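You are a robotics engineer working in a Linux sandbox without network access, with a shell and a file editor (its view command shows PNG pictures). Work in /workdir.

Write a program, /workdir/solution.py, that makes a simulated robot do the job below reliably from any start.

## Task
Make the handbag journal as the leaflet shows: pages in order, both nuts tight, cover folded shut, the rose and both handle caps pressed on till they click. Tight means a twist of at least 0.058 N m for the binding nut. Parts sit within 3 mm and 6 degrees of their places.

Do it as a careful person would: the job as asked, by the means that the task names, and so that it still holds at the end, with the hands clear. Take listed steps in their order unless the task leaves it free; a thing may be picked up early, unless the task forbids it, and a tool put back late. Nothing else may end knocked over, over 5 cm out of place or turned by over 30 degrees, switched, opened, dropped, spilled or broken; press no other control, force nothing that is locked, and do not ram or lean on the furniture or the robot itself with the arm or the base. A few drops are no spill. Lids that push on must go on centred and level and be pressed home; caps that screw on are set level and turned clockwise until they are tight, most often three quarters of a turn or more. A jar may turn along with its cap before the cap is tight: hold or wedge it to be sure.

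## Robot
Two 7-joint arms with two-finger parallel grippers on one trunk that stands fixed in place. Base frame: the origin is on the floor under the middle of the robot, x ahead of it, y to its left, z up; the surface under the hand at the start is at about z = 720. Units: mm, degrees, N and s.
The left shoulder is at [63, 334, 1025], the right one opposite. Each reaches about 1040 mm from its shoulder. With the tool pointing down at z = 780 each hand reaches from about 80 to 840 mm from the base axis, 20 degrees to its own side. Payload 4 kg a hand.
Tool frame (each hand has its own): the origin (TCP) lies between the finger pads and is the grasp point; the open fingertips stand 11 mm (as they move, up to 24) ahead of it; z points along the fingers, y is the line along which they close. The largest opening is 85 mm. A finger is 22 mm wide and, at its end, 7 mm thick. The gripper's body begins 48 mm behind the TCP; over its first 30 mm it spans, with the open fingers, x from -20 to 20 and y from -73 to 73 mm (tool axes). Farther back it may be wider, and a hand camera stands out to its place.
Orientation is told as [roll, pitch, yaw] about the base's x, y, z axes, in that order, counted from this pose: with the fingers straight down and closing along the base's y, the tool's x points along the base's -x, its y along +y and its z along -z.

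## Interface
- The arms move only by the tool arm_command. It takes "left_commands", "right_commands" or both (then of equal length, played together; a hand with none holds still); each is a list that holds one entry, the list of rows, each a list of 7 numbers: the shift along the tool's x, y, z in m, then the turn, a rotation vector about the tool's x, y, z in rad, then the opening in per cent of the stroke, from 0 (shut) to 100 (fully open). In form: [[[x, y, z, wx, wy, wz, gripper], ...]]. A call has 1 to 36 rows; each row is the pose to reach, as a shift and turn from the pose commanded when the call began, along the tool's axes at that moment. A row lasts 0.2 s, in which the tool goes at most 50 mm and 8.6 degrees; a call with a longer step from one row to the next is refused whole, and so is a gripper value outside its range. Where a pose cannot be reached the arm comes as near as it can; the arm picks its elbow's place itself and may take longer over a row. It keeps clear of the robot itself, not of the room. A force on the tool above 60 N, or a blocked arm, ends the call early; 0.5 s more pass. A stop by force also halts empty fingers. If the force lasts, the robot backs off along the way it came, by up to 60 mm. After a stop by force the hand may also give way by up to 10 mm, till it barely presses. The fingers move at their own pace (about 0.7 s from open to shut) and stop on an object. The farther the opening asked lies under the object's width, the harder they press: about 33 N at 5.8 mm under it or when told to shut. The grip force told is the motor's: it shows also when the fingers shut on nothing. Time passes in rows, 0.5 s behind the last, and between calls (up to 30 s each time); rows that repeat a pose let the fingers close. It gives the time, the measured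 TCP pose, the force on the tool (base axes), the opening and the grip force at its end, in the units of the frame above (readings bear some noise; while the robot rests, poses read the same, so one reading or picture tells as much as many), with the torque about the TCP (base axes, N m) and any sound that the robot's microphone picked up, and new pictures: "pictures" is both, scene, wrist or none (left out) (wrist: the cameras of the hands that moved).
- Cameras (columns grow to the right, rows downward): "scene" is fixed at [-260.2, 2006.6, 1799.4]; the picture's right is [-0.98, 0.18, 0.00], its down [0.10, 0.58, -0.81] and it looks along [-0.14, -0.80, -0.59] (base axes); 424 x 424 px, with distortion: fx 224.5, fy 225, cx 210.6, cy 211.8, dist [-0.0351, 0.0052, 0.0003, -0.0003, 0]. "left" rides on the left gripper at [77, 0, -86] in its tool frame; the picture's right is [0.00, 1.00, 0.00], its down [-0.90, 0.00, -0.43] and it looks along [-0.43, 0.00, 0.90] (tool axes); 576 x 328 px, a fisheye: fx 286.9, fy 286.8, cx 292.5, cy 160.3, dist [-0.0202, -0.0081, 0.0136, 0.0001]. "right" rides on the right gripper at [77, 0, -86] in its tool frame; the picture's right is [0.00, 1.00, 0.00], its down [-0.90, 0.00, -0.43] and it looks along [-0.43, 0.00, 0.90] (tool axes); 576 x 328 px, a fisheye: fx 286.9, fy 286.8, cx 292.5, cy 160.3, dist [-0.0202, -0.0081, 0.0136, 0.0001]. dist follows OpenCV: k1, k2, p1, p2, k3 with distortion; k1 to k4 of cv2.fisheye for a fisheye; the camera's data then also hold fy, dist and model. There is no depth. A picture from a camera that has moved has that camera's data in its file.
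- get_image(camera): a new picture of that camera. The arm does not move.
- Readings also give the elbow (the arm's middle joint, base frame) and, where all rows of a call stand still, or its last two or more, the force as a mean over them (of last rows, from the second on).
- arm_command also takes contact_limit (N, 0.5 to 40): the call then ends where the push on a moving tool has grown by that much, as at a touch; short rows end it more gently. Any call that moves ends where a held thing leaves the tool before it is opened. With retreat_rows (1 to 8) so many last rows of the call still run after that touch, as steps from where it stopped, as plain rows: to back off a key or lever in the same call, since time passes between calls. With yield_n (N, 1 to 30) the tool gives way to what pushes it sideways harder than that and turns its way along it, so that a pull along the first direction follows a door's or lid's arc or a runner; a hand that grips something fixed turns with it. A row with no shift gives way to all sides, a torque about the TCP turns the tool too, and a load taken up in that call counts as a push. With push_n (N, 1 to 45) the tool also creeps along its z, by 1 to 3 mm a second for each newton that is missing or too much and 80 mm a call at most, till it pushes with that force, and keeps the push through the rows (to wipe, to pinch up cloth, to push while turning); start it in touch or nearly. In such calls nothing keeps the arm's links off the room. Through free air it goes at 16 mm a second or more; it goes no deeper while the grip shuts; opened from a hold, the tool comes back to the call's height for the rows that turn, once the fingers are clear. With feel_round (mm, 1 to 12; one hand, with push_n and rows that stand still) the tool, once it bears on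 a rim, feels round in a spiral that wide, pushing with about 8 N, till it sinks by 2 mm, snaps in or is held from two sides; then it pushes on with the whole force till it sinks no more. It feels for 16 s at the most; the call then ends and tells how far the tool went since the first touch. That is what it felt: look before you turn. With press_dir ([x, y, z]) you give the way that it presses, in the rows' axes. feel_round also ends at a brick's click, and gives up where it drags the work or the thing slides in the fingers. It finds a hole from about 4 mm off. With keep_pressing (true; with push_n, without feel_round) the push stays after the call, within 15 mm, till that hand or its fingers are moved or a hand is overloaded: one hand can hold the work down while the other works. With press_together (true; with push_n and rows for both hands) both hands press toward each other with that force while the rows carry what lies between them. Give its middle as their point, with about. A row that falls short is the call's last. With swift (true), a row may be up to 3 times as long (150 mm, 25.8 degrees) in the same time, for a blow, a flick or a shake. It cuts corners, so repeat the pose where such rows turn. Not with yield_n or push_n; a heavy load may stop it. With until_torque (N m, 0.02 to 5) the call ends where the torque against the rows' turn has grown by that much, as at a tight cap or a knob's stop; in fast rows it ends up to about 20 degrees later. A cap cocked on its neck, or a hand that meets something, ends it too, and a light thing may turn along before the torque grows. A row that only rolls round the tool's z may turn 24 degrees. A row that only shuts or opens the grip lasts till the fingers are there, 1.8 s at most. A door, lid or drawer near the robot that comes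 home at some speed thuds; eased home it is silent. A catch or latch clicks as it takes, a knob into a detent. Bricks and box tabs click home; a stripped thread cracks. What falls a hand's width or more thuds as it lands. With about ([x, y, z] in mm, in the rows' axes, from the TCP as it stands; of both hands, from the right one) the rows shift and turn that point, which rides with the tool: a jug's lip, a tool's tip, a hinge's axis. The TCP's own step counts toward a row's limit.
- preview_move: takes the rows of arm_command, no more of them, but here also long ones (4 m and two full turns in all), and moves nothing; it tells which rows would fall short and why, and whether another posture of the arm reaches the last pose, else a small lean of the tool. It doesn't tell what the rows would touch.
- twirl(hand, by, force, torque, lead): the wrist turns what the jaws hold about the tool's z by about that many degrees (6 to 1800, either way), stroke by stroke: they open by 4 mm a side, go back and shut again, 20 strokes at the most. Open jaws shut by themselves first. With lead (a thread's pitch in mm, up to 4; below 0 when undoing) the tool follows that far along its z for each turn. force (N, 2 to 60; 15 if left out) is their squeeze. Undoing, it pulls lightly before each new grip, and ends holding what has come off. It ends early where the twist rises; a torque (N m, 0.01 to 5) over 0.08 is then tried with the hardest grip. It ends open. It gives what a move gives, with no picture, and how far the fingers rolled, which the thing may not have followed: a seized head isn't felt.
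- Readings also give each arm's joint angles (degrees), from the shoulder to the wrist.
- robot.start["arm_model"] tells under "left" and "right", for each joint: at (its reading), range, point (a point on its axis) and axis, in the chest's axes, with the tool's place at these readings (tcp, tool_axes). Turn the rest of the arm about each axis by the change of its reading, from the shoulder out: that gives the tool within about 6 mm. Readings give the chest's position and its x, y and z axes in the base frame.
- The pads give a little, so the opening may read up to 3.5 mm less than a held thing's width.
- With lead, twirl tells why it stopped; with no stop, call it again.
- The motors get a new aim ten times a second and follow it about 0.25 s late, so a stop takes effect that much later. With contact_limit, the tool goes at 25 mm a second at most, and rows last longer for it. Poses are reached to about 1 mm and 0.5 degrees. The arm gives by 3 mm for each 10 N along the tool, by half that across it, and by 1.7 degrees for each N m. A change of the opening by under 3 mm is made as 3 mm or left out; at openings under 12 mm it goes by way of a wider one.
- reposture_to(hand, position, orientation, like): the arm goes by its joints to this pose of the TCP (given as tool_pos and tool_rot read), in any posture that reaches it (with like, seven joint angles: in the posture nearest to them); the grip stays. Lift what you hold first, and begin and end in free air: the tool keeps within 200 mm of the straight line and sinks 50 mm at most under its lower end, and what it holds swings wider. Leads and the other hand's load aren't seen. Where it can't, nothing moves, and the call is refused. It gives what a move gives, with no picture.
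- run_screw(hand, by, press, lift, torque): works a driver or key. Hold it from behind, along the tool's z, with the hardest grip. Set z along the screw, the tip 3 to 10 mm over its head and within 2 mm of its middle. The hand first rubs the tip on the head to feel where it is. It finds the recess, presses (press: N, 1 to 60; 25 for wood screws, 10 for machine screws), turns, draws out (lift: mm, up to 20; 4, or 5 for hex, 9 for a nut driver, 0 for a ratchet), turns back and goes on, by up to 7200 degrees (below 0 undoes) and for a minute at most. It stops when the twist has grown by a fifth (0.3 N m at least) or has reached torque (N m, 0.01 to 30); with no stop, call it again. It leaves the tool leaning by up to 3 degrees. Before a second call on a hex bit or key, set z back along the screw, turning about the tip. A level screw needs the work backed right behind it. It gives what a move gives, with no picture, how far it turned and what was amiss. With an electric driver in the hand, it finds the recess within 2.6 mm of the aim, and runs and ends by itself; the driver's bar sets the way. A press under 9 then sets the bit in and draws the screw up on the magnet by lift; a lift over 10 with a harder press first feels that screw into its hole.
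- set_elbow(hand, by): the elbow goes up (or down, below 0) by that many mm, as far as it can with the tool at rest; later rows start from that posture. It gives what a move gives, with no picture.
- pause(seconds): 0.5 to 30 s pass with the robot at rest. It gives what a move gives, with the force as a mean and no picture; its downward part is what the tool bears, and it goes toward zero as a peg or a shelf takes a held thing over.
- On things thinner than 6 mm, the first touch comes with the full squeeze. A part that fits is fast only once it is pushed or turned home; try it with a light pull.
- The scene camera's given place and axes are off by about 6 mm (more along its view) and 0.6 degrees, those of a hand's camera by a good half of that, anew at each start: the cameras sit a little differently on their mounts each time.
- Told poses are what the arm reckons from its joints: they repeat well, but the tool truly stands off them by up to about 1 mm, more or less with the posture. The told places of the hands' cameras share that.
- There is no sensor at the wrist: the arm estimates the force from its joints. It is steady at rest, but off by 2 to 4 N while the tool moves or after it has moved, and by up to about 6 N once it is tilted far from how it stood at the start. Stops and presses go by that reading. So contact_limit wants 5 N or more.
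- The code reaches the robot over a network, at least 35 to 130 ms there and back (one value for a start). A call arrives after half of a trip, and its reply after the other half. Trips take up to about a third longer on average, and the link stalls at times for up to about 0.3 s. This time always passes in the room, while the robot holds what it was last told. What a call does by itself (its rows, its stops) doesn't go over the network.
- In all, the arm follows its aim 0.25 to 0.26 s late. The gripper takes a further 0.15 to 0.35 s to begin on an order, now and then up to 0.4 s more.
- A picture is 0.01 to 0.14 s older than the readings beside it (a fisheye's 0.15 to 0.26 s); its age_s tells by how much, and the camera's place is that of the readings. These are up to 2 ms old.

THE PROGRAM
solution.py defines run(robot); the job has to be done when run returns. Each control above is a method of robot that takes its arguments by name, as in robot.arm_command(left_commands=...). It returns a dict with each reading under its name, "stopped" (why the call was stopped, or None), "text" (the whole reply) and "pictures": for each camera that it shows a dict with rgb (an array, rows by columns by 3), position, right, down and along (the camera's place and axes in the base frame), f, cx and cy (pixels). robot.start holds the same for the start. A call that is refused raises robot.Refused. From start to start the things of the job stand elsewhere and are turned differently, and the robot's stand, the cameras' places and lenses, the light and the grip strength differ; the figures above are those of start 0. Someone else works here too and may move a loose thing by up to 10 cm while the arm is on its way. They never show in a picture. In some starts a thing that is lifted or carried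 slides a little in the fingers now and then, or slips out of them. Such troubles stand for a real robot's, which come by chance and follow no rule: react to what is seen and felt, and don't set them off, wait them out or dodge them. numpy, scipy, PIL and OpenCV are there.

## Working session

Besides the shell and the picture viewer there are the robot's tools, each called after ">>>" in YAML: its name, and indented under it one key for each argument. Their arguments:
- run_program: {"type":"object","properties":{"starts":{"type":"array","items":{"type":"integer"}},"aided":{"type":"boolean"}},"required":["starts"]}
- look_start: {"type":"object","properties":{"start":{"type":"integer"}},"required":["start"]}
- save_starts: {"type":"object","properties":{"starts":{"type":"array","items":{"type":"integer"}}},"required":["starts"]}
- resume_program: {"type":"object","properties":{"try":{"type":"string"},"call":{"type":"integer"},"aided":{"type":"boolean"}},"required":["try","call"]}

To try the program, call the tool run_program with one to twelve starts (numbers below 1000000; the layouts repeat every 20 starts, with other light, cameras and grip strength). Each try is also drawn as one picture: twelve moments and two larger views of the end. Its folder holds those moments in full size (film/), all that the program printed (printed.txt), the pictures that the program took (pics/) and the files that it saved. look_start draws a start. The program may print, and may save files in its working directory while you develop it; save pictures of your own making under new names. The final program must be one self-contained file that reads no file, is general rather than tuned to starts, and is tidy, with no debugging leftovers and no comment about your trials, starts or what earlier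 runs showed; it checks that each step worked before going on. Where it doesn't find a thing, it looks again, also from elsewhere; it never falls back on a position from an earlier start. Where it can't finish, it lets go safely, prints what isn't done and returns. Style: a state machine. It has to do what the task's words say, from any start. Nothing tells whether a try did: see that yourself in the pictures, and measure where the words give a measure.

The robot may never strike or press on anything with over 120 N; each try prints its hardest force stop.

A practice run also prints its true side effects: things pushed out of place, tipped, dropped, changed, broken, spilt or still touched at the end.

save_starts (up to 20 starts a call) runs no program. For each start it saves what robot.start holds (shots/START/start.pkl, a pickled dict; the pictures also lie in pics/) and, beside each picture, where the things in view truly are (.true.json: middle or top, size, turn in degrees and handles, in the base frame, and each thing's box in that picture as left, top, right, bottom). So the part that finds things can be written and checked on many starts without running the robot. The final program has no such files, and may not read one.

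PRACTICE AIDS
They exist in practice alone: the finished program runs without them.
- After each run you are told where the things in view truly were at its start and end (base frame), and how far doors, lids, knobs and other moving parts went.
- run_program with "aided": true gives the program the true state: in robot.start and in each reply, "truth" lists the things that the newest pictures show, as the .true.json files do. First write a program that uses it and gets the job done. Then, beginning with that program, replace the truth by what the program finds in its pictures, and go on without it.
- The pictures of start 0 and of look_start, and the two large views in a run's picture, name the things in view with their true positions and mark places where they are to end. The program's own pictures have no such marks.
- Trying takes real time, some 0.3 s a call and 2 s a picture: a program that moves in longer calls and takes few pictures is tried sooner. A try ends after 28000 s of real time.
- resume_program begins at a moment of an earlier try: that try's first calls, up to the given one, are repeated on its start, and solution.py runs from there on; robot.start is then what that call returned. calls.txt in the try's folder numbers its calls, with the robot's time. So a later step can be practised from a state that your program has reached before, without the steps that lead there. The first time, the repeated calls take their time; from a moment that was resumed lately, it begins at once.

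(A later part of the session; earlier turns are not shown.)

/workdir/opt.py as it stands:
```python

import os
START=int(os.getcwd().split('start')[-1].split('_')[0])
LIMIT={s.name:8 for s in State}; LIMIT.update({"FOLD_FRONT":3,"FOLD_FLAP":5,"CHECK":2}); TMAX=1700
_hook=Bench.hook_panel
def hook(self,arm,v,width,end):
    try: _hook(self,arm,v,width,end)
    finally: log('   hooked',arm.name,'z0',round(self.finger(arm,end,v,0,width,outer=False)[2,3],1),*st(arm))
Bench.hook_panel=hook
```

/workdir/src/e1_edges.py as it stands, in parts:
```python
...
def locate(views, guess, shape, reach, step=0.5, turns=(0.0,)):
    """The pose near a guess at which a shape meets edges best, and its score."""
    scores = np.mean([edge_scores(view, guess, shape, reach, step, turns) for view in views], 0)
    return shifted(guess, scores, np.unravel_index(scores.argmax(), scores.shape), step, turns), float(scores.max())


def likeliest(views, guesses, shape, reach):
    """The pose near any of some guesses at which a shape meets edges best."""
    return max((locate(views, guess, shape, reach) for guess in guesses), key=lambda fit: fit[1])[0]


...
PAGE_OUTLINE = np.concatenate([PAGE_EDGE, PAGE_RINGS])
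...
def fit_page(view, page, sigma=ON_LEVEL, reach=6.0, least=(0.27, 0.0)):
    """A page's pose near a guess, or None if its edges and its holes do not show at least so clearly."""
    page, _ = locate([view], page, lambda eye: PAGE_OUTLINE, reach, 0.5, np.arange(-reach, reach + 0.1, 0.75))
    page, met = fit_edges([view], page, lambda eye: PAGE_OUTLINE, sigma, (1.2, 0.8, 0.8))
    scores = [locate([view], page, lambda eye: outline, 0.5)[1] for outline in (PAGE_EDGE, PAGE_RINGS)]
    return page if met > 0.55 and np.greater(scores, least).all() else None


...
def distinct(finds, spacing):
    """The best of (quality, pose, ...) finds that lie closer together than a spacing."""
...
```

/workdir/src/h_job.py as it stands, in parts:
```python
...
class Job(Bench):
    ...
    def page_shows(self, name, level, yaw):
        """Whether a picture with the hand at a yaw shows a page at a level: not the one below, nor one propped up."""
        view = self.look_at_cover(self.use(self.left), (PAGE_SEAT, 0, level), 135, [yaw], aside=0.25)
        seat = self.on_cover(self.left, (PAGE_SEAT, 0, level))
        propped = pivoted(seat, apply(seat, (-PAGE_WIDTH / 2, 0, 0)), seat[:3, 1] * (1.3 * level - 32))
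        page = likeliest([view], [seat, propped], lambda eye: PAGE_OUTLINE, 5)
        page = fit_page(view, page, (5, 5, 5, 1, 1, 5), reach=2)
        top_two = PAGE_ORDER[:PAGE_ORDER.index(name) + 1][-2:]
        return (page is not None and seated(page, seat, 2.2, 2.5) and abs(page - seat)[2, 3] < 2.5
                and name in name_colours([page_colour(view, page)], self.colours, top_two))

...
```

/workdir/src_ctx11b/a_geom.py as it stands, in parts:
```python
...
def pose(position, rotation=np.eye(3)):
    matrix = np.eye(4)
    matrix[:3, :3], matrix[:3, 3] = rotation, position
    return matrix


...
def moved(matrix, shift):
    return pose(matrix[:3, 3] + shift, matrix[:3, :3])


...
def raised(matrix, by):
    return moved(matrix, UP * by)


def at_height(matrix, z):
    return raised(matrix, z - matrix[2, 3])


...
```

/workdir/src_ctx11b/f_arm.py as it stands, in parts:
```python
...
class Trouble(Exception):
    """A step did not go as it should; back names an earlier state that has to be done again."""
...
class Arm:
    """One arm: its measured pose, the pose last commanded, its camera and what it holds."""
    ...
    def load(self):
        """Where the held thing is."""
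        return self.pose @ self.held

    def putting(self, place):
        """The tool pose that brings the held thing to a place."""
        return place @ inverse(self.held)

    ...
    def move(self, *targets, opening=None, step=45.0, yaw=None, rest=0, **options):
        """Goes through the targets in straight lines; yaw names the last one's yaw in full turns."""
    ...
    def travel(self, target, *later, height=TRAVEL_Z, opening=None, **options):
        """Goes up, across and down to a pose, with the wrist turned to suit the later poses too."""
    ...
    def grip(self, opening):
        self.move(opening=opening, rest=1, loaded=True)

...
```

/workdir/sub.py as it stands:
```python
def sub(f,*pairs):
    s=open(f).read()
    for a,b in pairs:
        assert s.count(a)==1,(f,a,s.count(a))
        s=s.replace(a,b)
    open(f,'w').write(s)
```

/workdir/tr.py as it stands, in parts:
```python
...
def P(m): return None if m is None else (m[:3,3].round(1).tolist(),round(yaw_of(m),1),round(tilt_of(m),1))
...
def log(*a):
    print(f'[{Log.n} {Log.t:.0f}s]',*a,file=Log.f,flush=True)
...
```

```bash
cd /workdir; cat > ed.py <<'E'
from sub import sub
sub('src/h_job.py',
('''        page = likeliest([view], [seat, propped], lambda eye: PAGE_OUTLINE, 5)
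        page = fit_page(view, page, (5, 5, 5, 1, 1, 5), reach=2)
''','''        scores = [locate([view], guess, lambda eye: PAGE_OUTLINE, 5)[1] for guess in (seat, propped)]
        page = fit_page(view, seat, (5, 5, 5, 1, 1, 5), reach=2) if scores[0] > scores[1] - 0.03 else None
'''))
E
python ed.py; cat tr.py; cat > opt_pages.py <<'E'

import os,sys
START=int(os.getcwd().split('start')[-1].split('_')[0])
rng=np.random.default_rng(START)
LIMIT={s.name:16 for s in State}; TMAX=600
STOP="SET_NUTS"; PLAN=[1,0]*5
_pick=Arm.pick
def pages_truth(reply):
    return [(t['name'][:12],np.round(t['centre']).tolist(),round(t.get('yaw',0)),round(t.get('tilt',0))) for t in reply.get('truth',[]) if 'page' in t['name'] or 'envel' in t['name']]
def pick(self,thing,grasp,width,squeeze,**k):
    _pick(self,thing,grasp,width,squeeze,**k)
    if SNAPS[max(SNAPS)][0]!='STACK_PAGES' or not PLAN or not PLAN.pop(0): return
    cover=pickle.loads(SNAPS[max(SNAPS)][1])['cover']
    f=rng.choice([0,0,0,.15,.3,.5]); z=rng.choice([797,781,768]) if f==0 else 810
    seat=cover@pose((21,0,0)); goal=at_height(self.putting(seat),z)
    goal=moved(goal,f*(self.aim-goal)[:3,3]*[1,1,0]+np.r_[rng.normal(0,2,2),0])
    self.travel(goal,height=810); log('   DROP',f,z,P(self.load()))
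    self.grip(self.width+8); self.move(raised(self.aim,15)); self.grip(squeeze)
    raise Trouble('dropped on purpose')
Arm.pick=pick
_spp=spot_propped_pages
_look=Arm.look
def look(self,*a,**k):
    v=_look(self,*a,**k)
    if sys._getframe(1).f_code.co_name in('find_page',) or sys._getframe(2).f_code.co_name=='page_shows': log('   TRUTH',[t for t in pages_truth(self.reply) if t[1][0]>430 or t[3]>3])
    return v
Arm.look=look
def spot_propped_pages(view,point):
    r=_spp(view,point); log('   propped',[(round(q,2),P(p),c.round().tolist()) for q,p,c in distinct(r,3)[:3]]); return r
E
cp opt_pages.py opt.py; ./mk.sh src/[a-z]*.py tr.py res.py opt.py; python -c "
import json;d=json.load(open('shots/0/pics/000_scene.true.json'));print(d if isinstance(d,list) else d)" | cut -c1-900; ls shots/0/pics
```

```text
import time, functools, pickle
T0=time.time()
np.set_printoptions(suppress=True,linewidth=200,precision=2)
def P(m): return None if m is None else (m[:3,3].round(1).tolist(),round(yaw_of(m),1),round(tilt_of(m),1))
def extra(r): return '|'.join(l for l in r['text'].split('\n') if l.strip() and not l.startswith(('left_','right_','time_s','chest','left joints','right joints','pictures','picture')))
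class Log:
    f=open('log.txt','w'); t=0; n=0; pics=[]
def log(*a):
    print(f'[{Log.n} {Log.t:.0f}s]',*a,file=Log.f,flush=True)
def S(x):
    if isinstance(x,np.ndarray): return P(x) if x.shape==(4,4) else x.astype(float).round(2).tolist() if x.size<12 else '..'
    if isinstance(x,(tuple,list)): return [S(y) for y in x[:6]]
    if isinstance(x,np.ndarray) and x.shape==(3,): return [round(float(y),1) for y in x]
    if isinstance(x,(float,np.floating)): return round(float(x),2)
    if isinstance(x,View): return f'V{getattr(x,"n","")}'
    if isinstance(x,(Kind,Arm)): return x.name
    if callable(x): return 'f'
    return x
def traced(name,nargs=0,depth=[0]):
    fn=globals()[name]
    @functools.wraps(fn)
    def w(*a,**k):
        depth[0]+=1
        try: r=fn(*a,**k)
        finally: depth[0]-=1
        if depth[0]==0 or name=='fit_edges' and Log.top: log('  ',name,*S(a[:nargs]),'->',S(r))
        return r
    globals()[name]=w
Log.top=False
for n,k in (('spot_cover',1),('spot_block',1),('fit_cover',2),('calibrate',0),('fit_page',2),('spot_pages',1),('spot_handle',1),('fit_handle',2),('fit_bag',2),('fit_part',3),('nut_on_post',1),('cap_on_pin',1),('weakest_side',1),('locate',2),('fit_held',3),('likeliest',1),('fit_edges',1)): traced(n,k)
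_fp=fit_part
def fit_part(views,kind,point):
    r=_fp(views,kind,point); T=[t for t in (getattr(Log,'truth',None) or []) if kind.name in t['name']]; m=kind.middle(r[0])
    if T:
        t=min(T,key=lambda t:norm(t['centre']-m)); log('     true',t['centre'],'yaw',t['yaw'],'tilt',t['tilt'],'| fit',m.round(1).tolist(),'dir',round(heading(r[0][:3,2])),'tilt',round(tilt_of(r[0])))
    return r
def method(cls,name,after=None):
    fn=getattr(cls,name)
    def w(self,*a,**k):
        r=fn(self,*a,**k)
        log('  ',getattr(self,'name',''),name,*S(a[:2]),'->',S(r),*(after(self,*a) if after else ()))
        return r
    setattr(cls,name,w)
def st(a,*_): return P(a.pose),'w',a.width,'F',a.reply[a.name+'_wrist_force'],'q',[int(q) for q in a.joints]
for n in('touch','push','pick','grip','roll'): method(Arm,n,st)
for n in('foot','corner'): method(Bench,n)
_nl=Bench.note_leads
def note_leads(self,arm,view,kind):
    global locate
    keep=locate; locate=locate.__wrapped__
    _nl(self,arm,view,kind); locate=keep
    log('   leads',kind.name,S(view),[(round(float(q),2),int(p[0,3]),int(p[1,3])) for q,p in self.leads[kind][:6]])
Bench.note_leads=note_leads
_view=Arm.view
def view(self):
    v=_view(self); v.n=Log.n; Log.pics.append((Log.n,self.name,self.correction.copy(),self.width,list(v.picture["position"]),self.pose)); return v
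Arm.view=view
class Spy:
    def __init__(self,robot): self.robot=robot; self.start=robot.start; self.Refused=robot.Refused
    def __getattr__(self,name):
        def call(**k):
            try: r=getattr(self.robot,name)(**k)
            except self.robot.Refused as e: log('REFUSED',name,e); raise
            Log.n+=1; Log.t=r.get('time_s',Log.t); e=extra(r)[:400].partition('truth')[0]; Log.truth=r.get('truth') or getattr(Log,'truth',None)
            if e and 'changed by as much as was asked' not in e or 'sound' in e: log('   !',name,e[:330])
            return r
        return call
def snapshot(job):
    d={k:v for k,v in job.__dict__.items() if k not in('robot','left','right','leads','first_views','handle_view')}
    d['leads']={k.name:v for k,v in job.leads.items()}
    for a in(job.left,job.right): d[a.name]={k:v for k,v in a.__dict__.items() if k not in('robot','reply')}
    return pickle.dumps(d)
STOP=None; SKIP=(); SNAPS={}
for s in list(State)[:-1]:
    def wrapstate(s,fn):
        def w(self):
            if STOP and list(State).index(s)>=list(State).index(State[STOP]): return State.DONE
            if s.name in SKIP: return list(State)[list(State).index(s)+1]
            print(f'{s.name[:9]}@{Log.n}',end=' '); log('==',s.name,'real',int(time.time()-T0))
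            SNAPS[Log.n]=(s.name,snapshot(self)); pickle.dump({'snaps':SNAPS,'pics':Log.pics},open('snaps.pkl','wb'))
            try: return fn(self)
            except Exception as e: log('XX',type(e).__name__,e); raise
        return w
    setattr(Job,s.name.lower(),wrapstate(s,getattr(Job,s.name.lower())))
_run=run
def run(robot):
    try: _run(Spy(robot))
    finally:
        pickle.dump({'snaps':SNAPS,'pics':Log.pics},open('snaps.pkl','wb')); print('end',Log.n,Log.t,'real',int(time.time()-T0))
{'time_s': 0.0, 'things': [{'name': 'journal cover', 'centre': [594.0, 155.0, 753.0], 'size': [102.0, 154.0, 37.0], 'yaw': 91.0, 'tilt': 0, 'foot_top_z': [734.0, 771.0], 'box': [68, 192, 88, 201]}, {'name': 'board page', 'centre': [430.0, 55.0, 735.0], 'size': [54.0, 112.0, 3.0], 'yaw': -88.0, 'tilt': 0, 'foot_top_z': [734.0, 737.0], 'box': [93, 188, 106, 192]}, {'name': 'board page', 'centre': [438.0, -130.0, 735.0], 'size': [54.0, 112.0, 3.0], 'yaw': -88.0, 'tilt': 0, 'foot_top_z': [734.0, 737.0], 'box': [96, 178, 109, 183]}, {'name': 'board page', 'centre': [423.0, 239.0, 735.0], 'size': [54.0, 112.0, 3.0], 'yaw': -88.0, 'tilt': 0, 'foot_top_z': [734.0, 737.0], 'box': [88, 198, 103, 202]}, {'name': 'board page', 'centre': [434.0, -38.0, 735.0], 'size': [54.0, 112.0, 3.0], 'yaw': -88.0, 'tilt': 0, 'foot_top_z': [734.0, 737.0], 'box': [94, 183, 107, 187]}, {'name': 'board page', 'centre
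000_left.json
000_left.png
000_left.true.json
000_right.json
000_right.png
000_right.true.json
000_scene.json
000_scene.png
000_scene.true.json
```

>>> run_program:
  starts: [4,5,6,7,8,9,12,13]
  aided: true

```text
start 4: the program ran to its end; ended at 629 s after 240 calls; force stops 0; side effects: none; picture: runs/038_start4/film.png
truly, at the start (base frame, mm): journal cover middle [554.0, 60.0, 753.0], turned -91.0 degrees; board page middle [389.0, 83.0, 735.0], turned -91.0 degrees; board page middle [387.0, -102.0, 735.0], turned -91.0 degrees; board page middle [392.0, 268.0, 735.0], turned -91.0 degrees; board page middle [388.0, -10.0, 735.0], turned -91.0 degrees; board page middle [390.0, 175.0, 735.0], turned -91.0 degrees; bead handle middle [561.0, -229.0, 736.0], turned -151.0 degrees; binding nut middle [425.0, 364.0, 730.0], turned 59.0 degrees; binding nut middle [577.0, 252.0, 730.0], turned 157.0 degrees; rose button middle [387.0, 410.0, 732.0], turned 40.0 degrees; handle cap middle [415.0, -282.0, 732.0], turned 89.0 degrees; handle cap middle [372.0, -302.0, 732.0], turned 54.0 degrees; journal cover flap middle [552.0, -47.0, 735.0], turned to -0.0 degrees (shut 90.0, open 0.0); journal cover top strip middle [553.0, -5.0, 735.0], turned to -0.0 degrees (shut 90.0, open 0.0); page rest middle [389.0, 79.0, 730.0], turned -91.0 degrees; project board middle [484.0, 82.0, 723.0], turned -91.0 degrees
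truly, at the end (base frame, mm): journal cover middle [552.0, 61.0, 753.0], turned -89.0 degrees; board page middle [552.0, 82.0, 737.0], turned -89.0 degrees; board page middle [551.0, 82.0, 743.0], turned -89.0 degrees; board page middle [390.0, 268.0, 735.0], turned -91.0 degrees; board page middle [469.0, 68.0, 738.0], turned -88.0 degrees; board page middle [388.0, 175.0, 735.0], turned -91.0 degrees; bead handle middle [561.0, -229.0, 736.0], turned -151.0 degrees; binding nut middle [425.0, 364.0, 730.0], turned 59.0 degrees; binding nut middle [577.0, 252.0, 730.0], turned 157.0 degrees; rose button middle [387.0, 410.0, 732.0], turned 40.0 degrees; handle cap middle [415.0, -282.0, 732.0], turned 89.0 degrees; handle cap middle [372.0, -302.0, 732.0], turned 54.0 degrees; handle rest middle [530.0, -235.0, 730.0], turned -91.0 degrees; journal cover flap middle [554.0, -46.0, 735.0], turned to -1.0 degrees (shut 90.0, open 0.0); journal cover top strip middle [553.0, -4.0, 735.0], turned to 0.5 degrees (shut 90.0, open 0.0); pressing block middle [554.0, 76.0, 730.0], turned -91.0 degrees
truly, parts that move: journal cover flap turns from 90 (shut) to 0 (open) degrees: -0 at the start, -1.4 to 0.1 on the way, -1 at the end; journal cover top strip turns from 90 (shut) to 0 (open) degrees: -0 at the start, -0 to 0.6 on the way, 0.5 at the end; journal cover front panel turns from 90 (shut) to 0 (open) degrees: -0 at the start, -0.1 to -0 on the way, -0.1 at the end; journal cover spine turns from 90 (shut) to 0 (open) degrees: 0 at the start, 0 to 0.3 on the way, 0.1 at the end
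SURVEY@0 SEAT_COVE@2 CALIBRATE@3 SEAT_COVE@32 CALIBRATE@33 STACK_PAG@33 Trouble while stacking the pages: dropped on purpose
STACK_PAG@48 STACK_PAG@64 Trouble while stacking the pages: dropped on purpose
STACK_PAG@78 Trouble while stacking the pages: the yellow page did not go over the posts
STACK_PAG@111 Trouble while stacking the pages: dropped on purpose
STACK_PAG@129 Trouble while stacking the pages: the yellow page did not go over the posts
STACK_PAG@160 Trouble while stacking the pages: dropped on purpose
STACK_PAG@173 Trouble while stacking the pages: the yellow page does not lie on the stack
STACK_PAG@194 Trouble while stacking the pages: the yellow page was not found
STACK_PAG@204 Trouble while stacking the pages: the yellow page does not lie on the stack
STACK_PAG@211 Trouble while stacking the pages: the yellow page was not found
STACK_PAG@221 Trouble while stacking the pages: the yellow page does not lie on the stack
STACK_PAG@228 Trouble while stacking the pages: the yellow page was not found
end 240 624.2 real 986
QUIT

start 5: the program ran to its end; ended at 639 s after 239 calls; force stops 0; side effects: none; picture: runs/038_start5/film.png
truly, at the start (base frame, mm): journal cover middle [595.0, 59.0, 753.0], turned -90.0 degrees; board page middle [430.0, 80.0, 735.0], turned -90.0 degrees; board page middle [430.0, -105.0, 735.0], turned -90.0 degrees; board page middle [430.0, 265.0, 735.0], turned -90.0 degrees; board page middle [430.0, -13.0, 735.0], turned -90.0 degrees; board page middle [430.0, 172.0, 735.0], turned -90.0 degrees; bead handle middle [584.0, -284.0, 732.0], turned -47.0 degrees; binding nut middle [450.0, 314.0, 730.0], turned -73.0 degrees; binding nut middle [602.0, 394.0, 730.0], turned 108.0 degrees; rose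 button middle [535.0, 270.0, 732.0], turned -22.0 degrees; handle cap middle [569.0, -145.0, 732.0], turned -36.0 degrees; handle cap middle [369.0, -259.0, 732.0], turned 87.0 degrees; journal cover flap middle [595.0, -48.0, 735.0], turned to -0.0 degrees (shut 90.0, open 0.0); journal cover top strip middle [595.0, -6.0, 735.0], turned to -0.0 degrees (shut 90.0, open 0.0); handle rest middle [575.0, -236.0, 730.0], turned -90.0 degrees; pressing block middle [595.0, 76.0, 730.0], turned -90.0 degrees
truly, at the end (base frame, mm): journal cover middle [595.0, 59.0, 753.0], turned -90.0 degrees; board page middle [596.0, 80.0, 737.0], turned -90.0 degrees; board page middle [596.0, 80.0, 740.0], turned -90.0 degrees; board page middle [541.0, 133.0, 740.0], turned -94.0 degrees; board page middle [430.0, -12.0, 735.0], turned -90.0 degrees; board page middle [430.0, 173.0, 735.0], turned -90.0 degrees; bead handle middle [584.0, -284.0, 732.0], turned -47.0 degrees; binding nut middle [450.0, 314.0, 730.0], turned -73.0 degrees; binding nut middle [602.0, 394.0, 730.0], turned 108.0 degrees; rose button middle [535.0, 270.0, 732.0], turned -22.0 degrees; handle cap middle [569.0, -145.0, 732.0], turned -36.0 degrees; handle cap middle [369.0, -259.0, 732.0], turned 87.0 degrees; project board middle [525.0, 80.0, 723.0], turned -90.0 degrees; journal cover spine middle [595.0, 123.0, 735.0], turned to 0.0 degrees (shut 90.0, open 0.0); page rest middle [430.0, 76.0, 730.0], turned -90.0 degrees; journal cover front panel middle [595.0, 182.0, 735.0], turned to -0.0 degrees (shut 90.0, open 0.0)
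truly, parts that move: journal cover flap turns from 90 (shut) to 0 (open) degrees: -0 at the start, -0 to -0 on the way, -0 at the end; journal cover top strip turns from 90 (shut) to 0 (open) degrees: -0 at the start, -0 to -0 on the way, 0 at the end; journal cover front panel turns from 90 (shut) to 0 (open) degrees: -0 at the start, -0 to -0 on the way, -0 at the end; journal cover spine turns from 90 (shut) to 0 (open) degrees: 0 at the start, 0 to 0.1 on the way, 0 at the end
SURVEY@0 SEAT_COVE@2 CALIBRATE@3 SEAT_COVE@32 CALIBRATE@33 STACK_PAG@33 Trouble while stacking the pages: dropped on purpose
STACK_PAG@48 Trouble while stacking the pages: the kraft page has slid in the fingers
STACK_PAG@60 Trouble while stacking the pages: dropped on purpose
STACK_PAG@74 Trouble while stacking the pages: the kraft page does not lie on the stack
STACK_PAG@96 Trouble while stacking the pages: dropped on purpose
STACK_PAG@111 Trouble while stacking the pages: the kraft page was not found
STACK_PAG@122 Trouble while stacking the pages: the kraft page does not lie on the stack
STACK_PAG@129 Trouble while stacking the pages: the kraft page is not where it was
STACK_PAG@136 Trouble while stacking the pages: the kraft page is not where it was
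STACK_PAG@143 Trouble while stacking the pages: the kraft page was not found
STACK_PAG@154 Trouble while stacking the pages: the kraft page does not lie on the stack
STACK_PAG@161 Trouble while stacking the pages: the fingers did not close on the part
STACK_PAG@171 Trouble while stacking the pages: the kraft page is not where it was
STACK_PAG@175 STACK_PAG@194 Trouble while stacking the pages: dropped on purpose
STACK_PAG@209 STACK_PAG@225 Trouble while stacking the pages: dropped on purpose
end 239 639.1 real 876
QUIT

start 6: the program ran to its end; ended at 667 s after 191 calls; force stops 0; side effects: none; picture: runs/038_start6/film.png
truly, at the start (base frame, mm): journal cover middle [512.0, 49.0, 753.0], turned -90.0 degrees; board page middle [347.0, 70.0, 735.0], turned -90.0 degrees; board page middle [347.0, -115.0, 735.0], turned -90.0 degrees; board page middle [347.0, 255.0, 735.0], turned -90.0 degrees; board page middle [347.0, -22.0, 735.0], turned -90.0 degrees; board page middle [347.0, 163.0, 735.0], turned -90.0 degrees; bead handle middle [492.0, -233.0, 738.0], turned -90.0 degrees; binding nut middle [339.0, 335.0, 730.0], turned 73.0 degrees; binding nut middle [590.0, 316.0, 730.0], turned -96.0 degrees; rose button middle [308.0, 392.0, 732.0], turned 0.0 degrees; handle cap middle [263.0, -363.0, 726.0], turned -38.0 degrees; handle cap middle [294.0, -292.0, 732.0], turned 83.0 degrees; journal cover flap middle [512.0, -58.0, 735.0], turned to -0.0 degrees (shut 90.0, open 0.0); journal cover top strip middle [512.0, -16.0, 735.0], turned to -0.0 degrees (shut 90.0, open 0.0); journal cover front panel middle [512.0, 172.0, 735.0], turned to -0.0 degrees (shut 90.0, open 0.0); handle rest middle [492.0, -246.0, 730.0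], turned -90.0 degrees
truly, at the end (base frame, mm): journal cover middle [513.0, 50.0, 753.0], turned -90.0 degrees; board page middle [513.0, 53.0, 753.0], turned 106.0 degrees; board page middle [347.0, -115.0, 735.0], turned -90.0 degrees; board page middle [347.0, 255.0, 735.0], turned -90.0 degrees; board page middle [347.0, -22.0, 735.0], turned -90.0 degrees; board page middle [347.0, 163.0, 735.0], turned -90.0 degrees; bead handle middle [492.0, -233.0, 738.0], turned -90.0 degrees; binding nut middle [339.0, 335.0, 730.0], turned 73.0 degrees; binding nut middle [590.0, 316.0, 730.0], turned -96.0 degrees; rose button middle [308.0, 392.0, 732.0], turned 0.0 degrees; handle cap middle [294.0, -292.0, 732.0], turned 83.0 degrees; journal cover front panel middle [513.0, 173.0, 735.0], turned to -0.0 degrees (shut 90.0, open 0.0); handle rest middle [492.0, -246.0, 730.0], turned -90.0 degrees; journal cover spine middle [513.0, 114.0, 735.0], turned to 0.2 degrees (shut 90.0, open 0.0); page rest middle [347.0, 66.0, 730.0], turned -90.0 degrees; project board middle [442.0, 70.0, 723.0], turned -90.0 degrees
truly, parts that move: journal cover flap turns from 90 (shut) to 0 (open) degrees: -0 at the start, -0 to -0 on the way, -0 at the end; journal cover top strip turns from 90 (shut) to 0 (open) degrees: -0 at the start, -0 to 0.6 on the way, 0.6 at the end; journal cover front panel turns from 90 (shut) to 0 (open) degrees: -0 at the start, -0 to -0 on the way, -0 at the end; journal cover spine turns from 90 (shut) to 0 (open) degrees: 0 at the start, 0 to 0.2 on the way, 0.2 at the end
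SURVEY@0 SEAT_COVE@2 CALIBRATE@3 SEAT_COVE@32 CALIBRATE@33 STACK_PAG@33 Trouble while stacking the pages: dropped on purpose
STACK_PAG@52 Trouble while stacking the pages: the kraft page was not found
STACK_PAG@66 Trouble while stacking the pages: the kraft page does not lie on the stack
STACK_PAG@73 Trouble while stacking the pages: the kraft page has slid in the fingers
STACK_PAG@84 Trouble while stacking the pages: the fingers did not close on the part
STACK_PAG@92 Trouble while stacking the pages: dropped on purpose
STACK_PAG@108 Trouble while stacking the pages: the kraft page was not found
STACK_PAG@123 Trouble while stacking the pages: the kraft page does not lie on the stack
STACK_PAG@130 Trouble while stacking the pages: the kraft page was not found
STACK_PAG@144 Trouble while stacking the pages: the kraft page does not lie on the stack
STACK_PAG@151 Trouble while stacking the pages: the kraft page was not found
STACK_PAG@165 Trouble while stacking the pages: the kraft page does not lie on the stack
STACK_PAG@172 Trouble while stacking the pages: the kraft page was not found
end 191 662.1 real 918
QUIT

start 7: the program ran to its end; ended at 620 s after 187 calls; force stops 0; side effects: none; picture: runs/038_start7/film.png
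truly, at the start (base frame, mm): journal cover middle [501.0, -74.0, 753.0], turned -89.0 degrees; board page middle [336.0, -56.0, 735.0], turned -89.0 degrees; board page middle [339.0, -241.0, 735.0], turned -89.0 degrees; board page middle [333.0, 129.0, 735.0], turned -89.0 degrees; board page middle [337.0, -148.0, 735.0], turned -89.0 degrees; board page middle [334.0, 37.0, 735.0], turned -89.0 degrees; bead handle middle [472.0, -311.0, 735.0], turned -44.0 degrees; binding nut middle [432.0, 294.0, 730.0], turned 74.0 degrees; binding nut middle [535.0, 270.0, 730.0], turned 159.0 degrees; rose button middle [446.0, 222.0, 732.0], turned 166.0 degrees; handle cap middle [251.0, -66.0, 726.0], turned -38.0 degrees; handle cap middle [292.0, -308.0, 732.0], turned 143.0 degrees; journal cover flap middle [503.0, -181.0, 735.0], turned to -0.0 degrees (shut 90.0, open 0.0); journal cover top strip middle [502.0, -139.0, 735.0], turned to -0.0 degrees (shut 90.0, open 0.0); handle rest middle [486.0, -369.0, 730.0], turned -89.0 degrees; journal cover front panel middle [499.0, 49.0, 735.0], turned to -0.0 degrees (shut 90.0, open 0.0)
truly, at the end (base frame, mm): journal cover middle [502.0, -75.0, 753.0], turned -89.0 degrees; board page middle [502.0, -54.0, 737.0], turned -90.0 degrees; board page middle [501.0, -54.0, 740.0], turned -89.0 degrees; board page middle [503.0, -50.0, 754.0], turned -89.0 degrees; board page middle [337.0, -148.0, 735.0], turned -89.0 degrees; board page middle [334.0, 37.0, 735.0], turned -89.0 degrees; bead handle middle [472.0, -311.0, 735.0], turned -44.0 degrees; binding nut middle [432.0, 294.0, 730.0], turned 74.0 degrees; binding nut middle [535.0, 270.0, 730.0], turned 159.0 degrees; rose button middle [446.0,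 222.0, 732.0], turned 166.0 degrees; handle cap middle [251.0, -66.0, 726.0], turned -38.0 degrees; handle cap middle [292.0, -308.0, 732.0], turned 143.0 degrees; handle rest middle [486.0, -369.0, 730.0], turned -89.0 degrees; journal cover front panel middle [500.0, 48.0, 735.0], turned to -0.0 degrees (shut 90.0, open 0.0); journal cover spine middle [501.0, -11.0, 735.0], turned to 0.2 degrees (shut 90.0, open 0.0); page rest middle [336.0, -60.0, 730.0], turned -89.0 degrees
truly, parts that move: journal cover flap turns from 90 (shut) to 0 (open) degrees: -0 at the start, -0 to -0 on the way, -0 at the end; journal cover top strip turns from 90 (shut) to 0 (open) degrees: -0 at the start, -0 to -0 on the way, 0 at the end; journal cover front panel turns from 90 (shut) to 0 (open) degrees: -0 at the start, -0 to -0 on the way, -0 at the end; journal cover spine turns from 90 (shut) to 0 (open) degrees: 0 at the start, 0 to 0.2 on the way, 0.2 at the end
SURVEY@0 SEAT_COVE@2 CALIBRATE@3 SEAT_COVE@32 CALIBRATE@33 STACK_PAG@33 Trouble while stacking the pages: dropped on purpose
STACK_PAG@48 Trouble while stacking the pages: the kraft page was not found
STACK_PAG@59 Trouble while stacking the pages: the kraft page does not lie on the stack
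STACK_PAG@66 Trouble while stacking the pages: the kraft page was not found
STACK_PAG@77 Trouble while stacking the pages: the kraft page does not lie on the stack
STACK_PAG@84 STACK_PAG@111 Trouble while stacking the pages: dropped on purpose
STACK_PAG@125 STACK_PAG@141 Trouble while stacking the pages: dropped on purpose
STACK_PAG@156 Trouble while stacking the pages: the green page was not found
STACK_PAG@167 Trouble while stacking the pages: the green page does not lie on the stack
STACK_PAG@174 Trouble while stacking the pages: the green page was not found
end 187 615.7 real 863
QUIT

start 8: the program ran to its end; ended at 556 s after 216 calls; force stops 0; side effects: hj cover is still touched; hj page0 is still touched; hj page1 is still touched; picture: runs/038_start8/film.png
truly, at the start (base frame, mm): journal cover middle [546.0, -7.0, 753.0], turned -91.0 degrees; board page middle [381.0, 16.0, 735.0], turned -91.0 degrees; board page middle [379.0, -169.0, 735.0], turned -91.0 degrees; board page middle [384.0, 201.0, 735.0], turned -91.0 degrees; board page middle [380.0, -76.0, 735.0], turned -91.0 degrees; board page middle [382.0, 109.0, 735.0], turned -91.0 degrees; bead handle middle [584.0, -339.0, 734.0], turned 88.0 degrees; binding nut middle [464.0, 348.0, 730.0], turned 134.0 degrees; binding nut middle [576.0, 340.0, 730.0], turned 16.0 degrees; rose button middle [509.0, 351.0, 732.0], turned 39.0 degrees; handle cap middle [374.0, -295.0, 732.0], turned 97.0 degrees; handle cap middle [391.0, -348.0, 732.0], turned 165.0 degrees; journal cover flap middle [544.0, -114.0, 735.0], turned to -0.0 degrees (shut 90.0, open 0.0); handle rest middle [522.0, -302.0, 730.0], turned -91.0 degrees; journal cover front panel middle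 [548.0, 116.0, 735.0], turned to -0.0 degrees (shut 90.0, open 0.0); journal cover top strip middle [545.0, -72.0, 735.0], turned to -0.0 degrees (shut 90.0, open 0.0)
truly, at the end (base frame, mm): journal cover middle [551.0, -37.0, 753.0], turned -86.0 degrees; board page middle [549.0, -16.0, 737.0], turned -86.0 degrees; board page middle [547.0, -29.0, 740.0], turned -90.0 degrees; board page middle [384.0, 201.0, 735.0], turned -91.0 degrees; board page middle [380.0, -77.0, 735.0], turned -91.0 degrees; board page middle [382.0, 108.0, 735.0], turned -91.0 degrees; bead handle middle [584.0, -339.0, 734.0], turned 88.0 degrees; handle cap middle [374.0, -295.0, 732.0], turned 97.0 degrees; handle cap middle [391.0, -348.0, 732.0], turned 165.0 degrees; pressing block middle [546.0, 8.0, 730.0], turned -91.0 degrees; project board middle [476.0, 15.0, 723.0], turned -91.0 degrees; journal cover spine middle [547.0, 27.0, 735.0], turned to 0.1 degrees (shut 90.0, open 0.0); journal cover top strip middle [556.0, -101.0, 735.0], turned to 0.1 degrees (shut 90.0, open 0.0); journal cover front panel middle [542.0, 86.0, 735.0], turned to -0.1 degrees (shut 90.0, open 0.0); journal cover flap middle [558.0, -143.0, 735.0], turned to -0.0 degrees (shut 90.0, open 0.0); page rest middle [381.0, 12.0, 730.0], turned -91.0 degrees
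truly, parts that move: journal cover flap turns from 90 (shut) to 0 (open) degrees: -0 at the start, -0 to -0 on the way, -0 at the end; journal cover front panel turns from 90 (shut) to 0 (open) degrees: -0 at the start, -0.1 to -0 on the way, -0.1 at the end; journal cover top strip turns from 90 (shut) to 0 (open) degrees: -0 at the start, -0 to 0.1 on the way, 0.1 at the end; journal cover spine turns from 90 (shut) to 0 (open) degrees: 0 at the start, 0 to 0.2 on the way, 0.1 at the end
SURVEY@0 SEAT_COVE@2 CALIBRATE@3 SEAT_COVE@32 CALIBRATE@33 STACK_PAG@33 Trouble while stacking the pages: the left arm stopped: stopped in row 3 (left hand): the held thing left the tool; the commanded pose is now the measured one
STACK_PAG@44 STACK_PAG@63 Trouble while stacking the pages: dropped on purpose
STACK_PAG@78 Trouble while stacking the pages: the fingers did not close on the part
STACK_PAG@87 Trouble while stacking the pages: the fingers did not close on the part
STACK_PAG@97 Trouble while stacking the pages: the fingers did not close on the part
STACK_PAG@108 Trouble while stacking the pages: the fingers did not close on the part
STACK_PAG@118 Trouble while stacking the pages: the fingers did not close on the part
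STACK_PAG@128 Trouble while stacking the pages: the fingers did not close on the part
STACK_PAG@139 Trouble while stacking the pages: the fingers did not close on the part
STACK_PAG@149 Trouble while stacking the pages: the fingers met something before they were round the part
STACK_PAG@158 Trouble while stacking the pages: the fingers met something before they were round the part
STACK_PAG@167 Trouble while stacking the pages: the fingers did not close on the part
STACK_PAG@177 Trouble while stacking the pages: the fingers did not close on the part
STACK_PAG@187 Trouble while stacking the pages: the fingers did not close on the part
STACK_PAG@197 Trouble while stacking the pages: the fingers met something before they were round the part
STACK_PAG@206 Trouble while stacking the pages: the fingers did not close on the part
end 216 555.2 real 850
QUIT

start 9: the program ran to its end; ended at 596 s after 254 calls; force stops 0; side effects: hj cover is still touched; hj page3 is still touched; picture: runs/038_start9/film.png
truly, at the start (base frame, mm): journal cover middle [604.0, 58.0, 753.0], turned -90.0 degrees; board page middle [439.0, 80.0, 735.0], turned -90.0 degrees; board page middle [438.0, -105.0, 735.0], turned -90.0 degrees; board page middle [441.0, 265.0, 735.0], turned -90.0 degrees; board page middle [439.0, -12.0, 735.0], turned -90.0 degrees; board page middle [440.0, 173.0, 735.0], turned -90.0 degrees; bead handle middle [654.0, -300.0, 729.0], turned 153.0 degrees; binding nut middle [382.0, 380.0, 730.0], turned 115.0 degrees; binding nut middle [657.0, 403.0, 730.0], turned -100.0 degrees; rose button middle [567.0, 434.0, 732.0], turned -138.0 degrees; handle cap middle [350.0, -234.0, 726.0], turned 125.0 degrees; handle cap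 middle [480.0, -292.0, 732.0], turned -50.0 degrees; journal cover flap middle [603.0, -49.0, 735.0], turned to -0.0 degrees (shut 90.0, open 0.0); journal cover top strip middle [604.0, -7.0, 735.0], turned to -0.0 degrees (shut 90.0, open 0.0); handle rest middle [582.0, -237.0, 730.0], turned -90.0 degrees; journal cover front panel middle [605.0, 181.0, 735.0], turned to -0.0 degrees (shut 90.0, open 0.0)
truly, at the end (base frame, mm): journal cover middle [608.0, 39.0, 753.0], turned -85.0 degrees; board page middle [606.0, 60.0, 743.0], turned -85.0 degrees; board page middle [606.0, 47.0, 746.0], turned -89.0 degrees; board page middle [440.0, 173.0, 735.0], turned -90.0 degrees; bead handle middle [654.0, -300.0, 729.0], turned 153.0 degrees; binding nut middle [383.0, 380.0, 730.0], turned 115.0 degrees; handle cap middle [350.0, -234.0, 726.0], turned 125.0 degrees; handle cap middle [480.0, -292.0, 732.0], turned -50.0 degrees; pressing block middle [605.0, 74.0, 730.0], turned -91.0 degrees; project board middle [534.0, 79.0, 723.0], turned -90.0 degrees; journal cover spine middle [603.0, 103.0, 735.0], turned to 0.0 degrees (shut 90.0, open 0.0); journal cover top strip middle [613.0, -25.0, 735.0], turned to 0.1 degrees (shut 90.0, open 0.0); journal cover front panel middle [598.0, 162.0, 735.0], turned to -0.0 degrees (shut 90.0, open 0.0); journal cover flap middle [616.0, -67.0, 735.0], turned to -0.0 degrees (shut 90.0, open 0.0); page rest middle [439.0, 76.0, 730.0], turned -90.0 degrees; handbag journal leaflet middle [827.0, 86.0, 853.0], turned -92.0 degrees
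truly, parts that move: journal cover flap turns from 90 (shut) to 0 (open) degrees: -0 at the start, -0 to -0 on the way, -0 at the end; journal cover top strip turns from 90 (shut) to 0 (open) degrees: -0 at the start, -0 to 0.1 on the way, 0.1 at the end; journal cover front panel turns from 90 (shut) to 0 (open) degrees: -0 at the start, -0 to -0 on the way, -0 at the end; journal cover spine turns from 90 (shut) to 0 (open) degrees: 0 at the start, 0 to 0.1 on the way, 0 at the end
SURVEY@0 SEAT_COVE@2 CALIBRATE@3 SEAT_COVE@32 CALIBRATE@33 STACK_PAG@33 Trouble while stacking the pages: dropped on purpose
STACK_PAG@49 STACK_PAG@65 Trouble while stacking the pages: dropped on purpose
STACK_PAG@79 Trouble while stacking the pages: the fingers did not close on the part
STACK_PAG@91 STACK_PAG@109 Trouble while stacking the pages: dropped on purpose
STACK_PAG@123 STACK_PAG@141 Trouble while stacking the pages: dropped on purpose
STACK_PAG@156 Trouble while stacking the pages: the fingers did not close on the part
STACK_PAG@164 Trouble while stacking the pages: the fingers did not close on the part
STACK_PAG@173 Trouble while stacking the pages: the fingers met something before they were round the part
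STACK_PAG@182 Trouble while stacking the pages: the fingers did not close on the part
STACK_PAG@191 Trouble while stacking the pages: the fingers did not close on the part
STACK_PAG@200 Trouble while stacking the pages: the fingers did not close on the part
STACK_PAG@209 Trouble while stacking the pages: the fingers met something before they were round the part
STACK_PAG@218 Trouble while stacking the pages: the fingers did not close on the part
STACK_PAG@227 Trouble while stacking the pages: the fingers met something before they were round the part
STACK_PAG@236 Trouble while stacking the pages: the fingers did not close on the part
STACK_PAG@245 Trouble while stacking the pages: the fingers did not close on the part
end 254 595.7 real 1084
QUIT

start 12: the program ran to its end; ended at 681 s after 209 calls; force stops 0; side effects: none; picture: runs/038_start12/film.png
truly, at the start (base frame, mm): journal cover middle [549.0, 59.0, 753.0], turned -90.0 degrees; board page middle [384.0, 80.0, 735.0], turned -90.0 degrees; board page middle [384.0, -105.0, 735.0], turned -90.0 degrees; board page middle [384.0, 265.0, 735.0], turned -90.0 degrees; board page middle [384.0, -13.0, 735.0], turned -90.0 degrees; board page middle [384.0, 172.0, 735.0], turned -90.0 degrees; bead handle middle [558.0, -201.0, 736.0], turned -133.0 degrees; binding nut middle [486.0, 293.0, 730.0], turned 105.0 degrees; binding nut middle [537.0, 264.0, 730.0], turned -71.0 degrees; rose button middle [355.0, 370.0, 732.0], turned -109.0 degrees; handle cap middle [364.0, -304.0, 732.0], turned -136.0 degrees; handle cap middle [434.0, -154.0, 732.0], turned 49.0 degrees; journal cover flap middle [549.0, -48.0, 735.0], turned to -0.0 degrees (shut 90.0, open 0.0); handle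 rest middle [529.0, -236.0, 730.0], turned -90.0 degrees; journal cover front panel middle [549.0, 182.0, 735.0], turned to -0.0 degrees (shut 90.0, open 0.0); journal cover top strip middle [549.0, -6.0, 735.0], turned to -0.0 degrees (shut 90.0, open 0.0)
truly, at the end (base frame, mm): journal cover middle [546.0, 60.0, 753.0], turned -91.0 degrees; board page middle [521.0, 85.0, 751.0], turned -91.0 degrees; board page middle [384.0, -105.0, 735.0], turned -90.0 degrees; board page middle [384.0, 265.0, 735.0], turned -90.0 degrees; board page middle [384.0, -13.0, 735.0], turned -90.0 degrees; board page middle [384.0, 172.0, 735.0], turned -90.0 degrees; bead handle middle [558.0, -201.0, 736.0], turned -133.0 degrees; binding nut middle [486.0, 293.0, 730.0], turned 105.0 degrees; binding nut middle [537.0, 264.0, 730.0], turned -71.0 degrees; rose button middle [355.0, 370.0, 732.0], turned -109.0 degrees; handle cap middle [364.0, -304.0, 732.0], turned -136.0 degrees; handle cap middle [434.0, -154.0, 732.0], turned 49.0 degrees; journal cover front panel middle [548.0, 183.0, 735.0], turned to -0.0 degrees (shut 90.0, open 0.0); journal cover spine middle [547.0, 124.0, 735.0], turned to 0.1 degrees (shut 90.0, open 0.0); page rest middle [384.0, 76.0, 730.0], turned -90.0 degrees; handle rest middle [529.0, -236.0, 730.0], turned -90.0 degrees
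truly, parts that move: journal cover flap turns from 90 (shut) to 0 (open) degrees: -0 at the start, -0 to -0 on the way, -0 at the end; journal cover front panel turns from 90 (shut) to 0 (open) degrees: -0 at the start, -0 to -0 on the way, -0 at the end; journal cover top strip turns from 90 (shut) to 0 (open) degrees: -0 at the start, -0 to 0.8 on the way, 0.7 at the end; journal cover spine turns from 90 (shut) to 0 (open) degrees: 0 at the start, 0 to 0.1 on the way, 0.1 at the end
SURVEY@0 SEAT_COVE@2 CALIBRATE@3 SEAT_COVE@32 CALIBRATE@33 STACK_PAG@33 Trouble while stacking the pages: dropped on purpose
STACK_PAG@51 Trouble while stacking the pages: the fingers did not close on the part
STACK_PAG@60 Trouble while stacking the pages: the fingers did not close on the part
STACK_PAG@71 Trouble while stacking the pages: the fingers did not close on the part
STACK_PAG@82 Trouble while stacking the pages: the fingers did not close on the part
STACK_PAG@93 Trouble while stacking the pages: the fingers did not close on the part
STACK_PAG@104 Trouble while stacking the pages: the kraft page has slid in the fingers
STACK_PAG@117 Trouble while stacking the pages: the kraft page was not found
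STACK_PAG@132 Trouble while stacking the pages: the kraft page does not lie on the stack
STACK_PAG@139 Trouble while stacking the pages: the kraft page was not found
STACK_PAG@153 Trouble while stacking the pages: the kraft page does not lie on the stack
STACK_PAG@160 Trouble while stacking the pages: the kraft page was not found
STACK_PAG@174 Trouble while stacking the pages: the kraft page does not lie on the stack
STACK_PAG@181 Trouble while stacking the pages: the fingers did not close on the part
STACK_PAG@191 Trouble while stacking the pages: the kraft page was not found
end 209 676.2 real 957
QUIT

start 13: the program ran to its end; ended at 421 s after 212 calls; force stops 0; side effects: none; picture: runs/038_start13/film.png
truly, at the start (base frame, mm): journal cover middle [501.0, 95.0, 753.0], turned -88.0 degrees; board page middle [335.0, 111.0, 735.0], turned -88.0 degrees; board page middle [341.0, -74.0, 735.0], turned -88.0 degrees; board page middle [330.0, 295.0, 735.0], turned -88.0 degrees; board page middle [338.0, 18.0, 735.0], turned -88.0 degrees; board page middle [332.0, 203.0, 735.0], turned -88.0 degrees; bead handle middle [513.0, -286.0, 733.0], turned 55.0 degrees; binding nut middle [282.0, 381.0, 730.0], turned -58.0 degrees; binding nut middle [505.0, 471.0, 730.0], turned 74.0 degrees; rose button middle [312.0, 462.0, 732.0], turned -98.0 degrees; handle cap middle [289.0, -234.0, 732.0], turned 86.0 degrees; handle cap middle [320.0, -278.0, 732.0], turned 34.0 degrees; page rest middle [335.0, 107.0, 730.0], turned -88.0 degrees; journal cover flap middle [504.0, -12.0, 735.0], turned to -0.0 degrees (shut 90.0, open 0.0); journal cover top strip middle [503.0, 30.0, 735.0], turned to -0.0 degrees (shut 90.0, open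 0.0); project board middle [430.0, 113.0, 723.0], turned -88.0 degrees
truly, at the end (base frame, mm): journal cover middle [501.0, 94.0, 753.0], turned -88.0 degrees; board page middle [500.0, 114.0, 746.0], turned -88.0 degrees; board page middle [500.0, 115.0, 749.0], turned -88.0 degrees; bead handle middle [513.0, -286.0, 733.0], turned 55.0 degrees; rose button middle [312.0, 462.0, 732.0], turned -98.0 degrees; handle cap middle [289.0, -234.0, 732.0], turned 86.0 degrees; handle cap middle [320.0, -278.0, 732.0], turned 34.0 degrees; journal cover front panel middle [497.0, 217.0, 735.0], turned to -0.0 degrees (shut 90.0, open 0.0); handle rest middle [490.0, -201.0, 730.0], turned -88.0 degrees; journal cover spine middle [499.0, 158.0, 735.0], turned to 0.0 degrees (shut 90.0, open 0.0); project board middle [430.0, 113.0, 723.0], turned -88.0 degrees
truly, parts that move: journal cover flap turns from 90 (shut) to 0 (open) degrees: -0 at the start, -0.2 to -0 on the way, -0 at the end; journal cover top strip turns from 90 (shut) to 0 (open) degrees: -0 at the start, -0 to 0.1 on the way, 0 at the end; journal cover front panel turns from 90 (shut) to 0 (open) degrees: -0 at the start, -0.2 to -0 on the way, -0 at the end; journal cover spine turns from 90 (shut) to 0 (open) degrees: 0 at the start, 0 to 0.1 on the way, 0 at the end
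SURVEY@0 SEAT_COVE@2 CALIBRATE@3 SEAT_COVE@32 CALIBRATE@33 STACK_PAG@33 Trouble while stacking the pages: dropped on purpose
STACK_PAG@51 STACK_PAG@73 Trouble while stacking the pages: dropped on purpose
STACK_PAG@87 STACK_PAG@109 Trouble while stacking the pages: dropped on purpose
STACK_PAG@123 STACK_PAG@142 Trouble while stacking the pages: dropped on purpose
STACK_PAG@156 STACK_PAG@176 Trouble while stacking the pages: dropped on purpose
STACK_PAG@190 STACK_PAG@208 The journal is finished.
end 212 420.9 real 562
```

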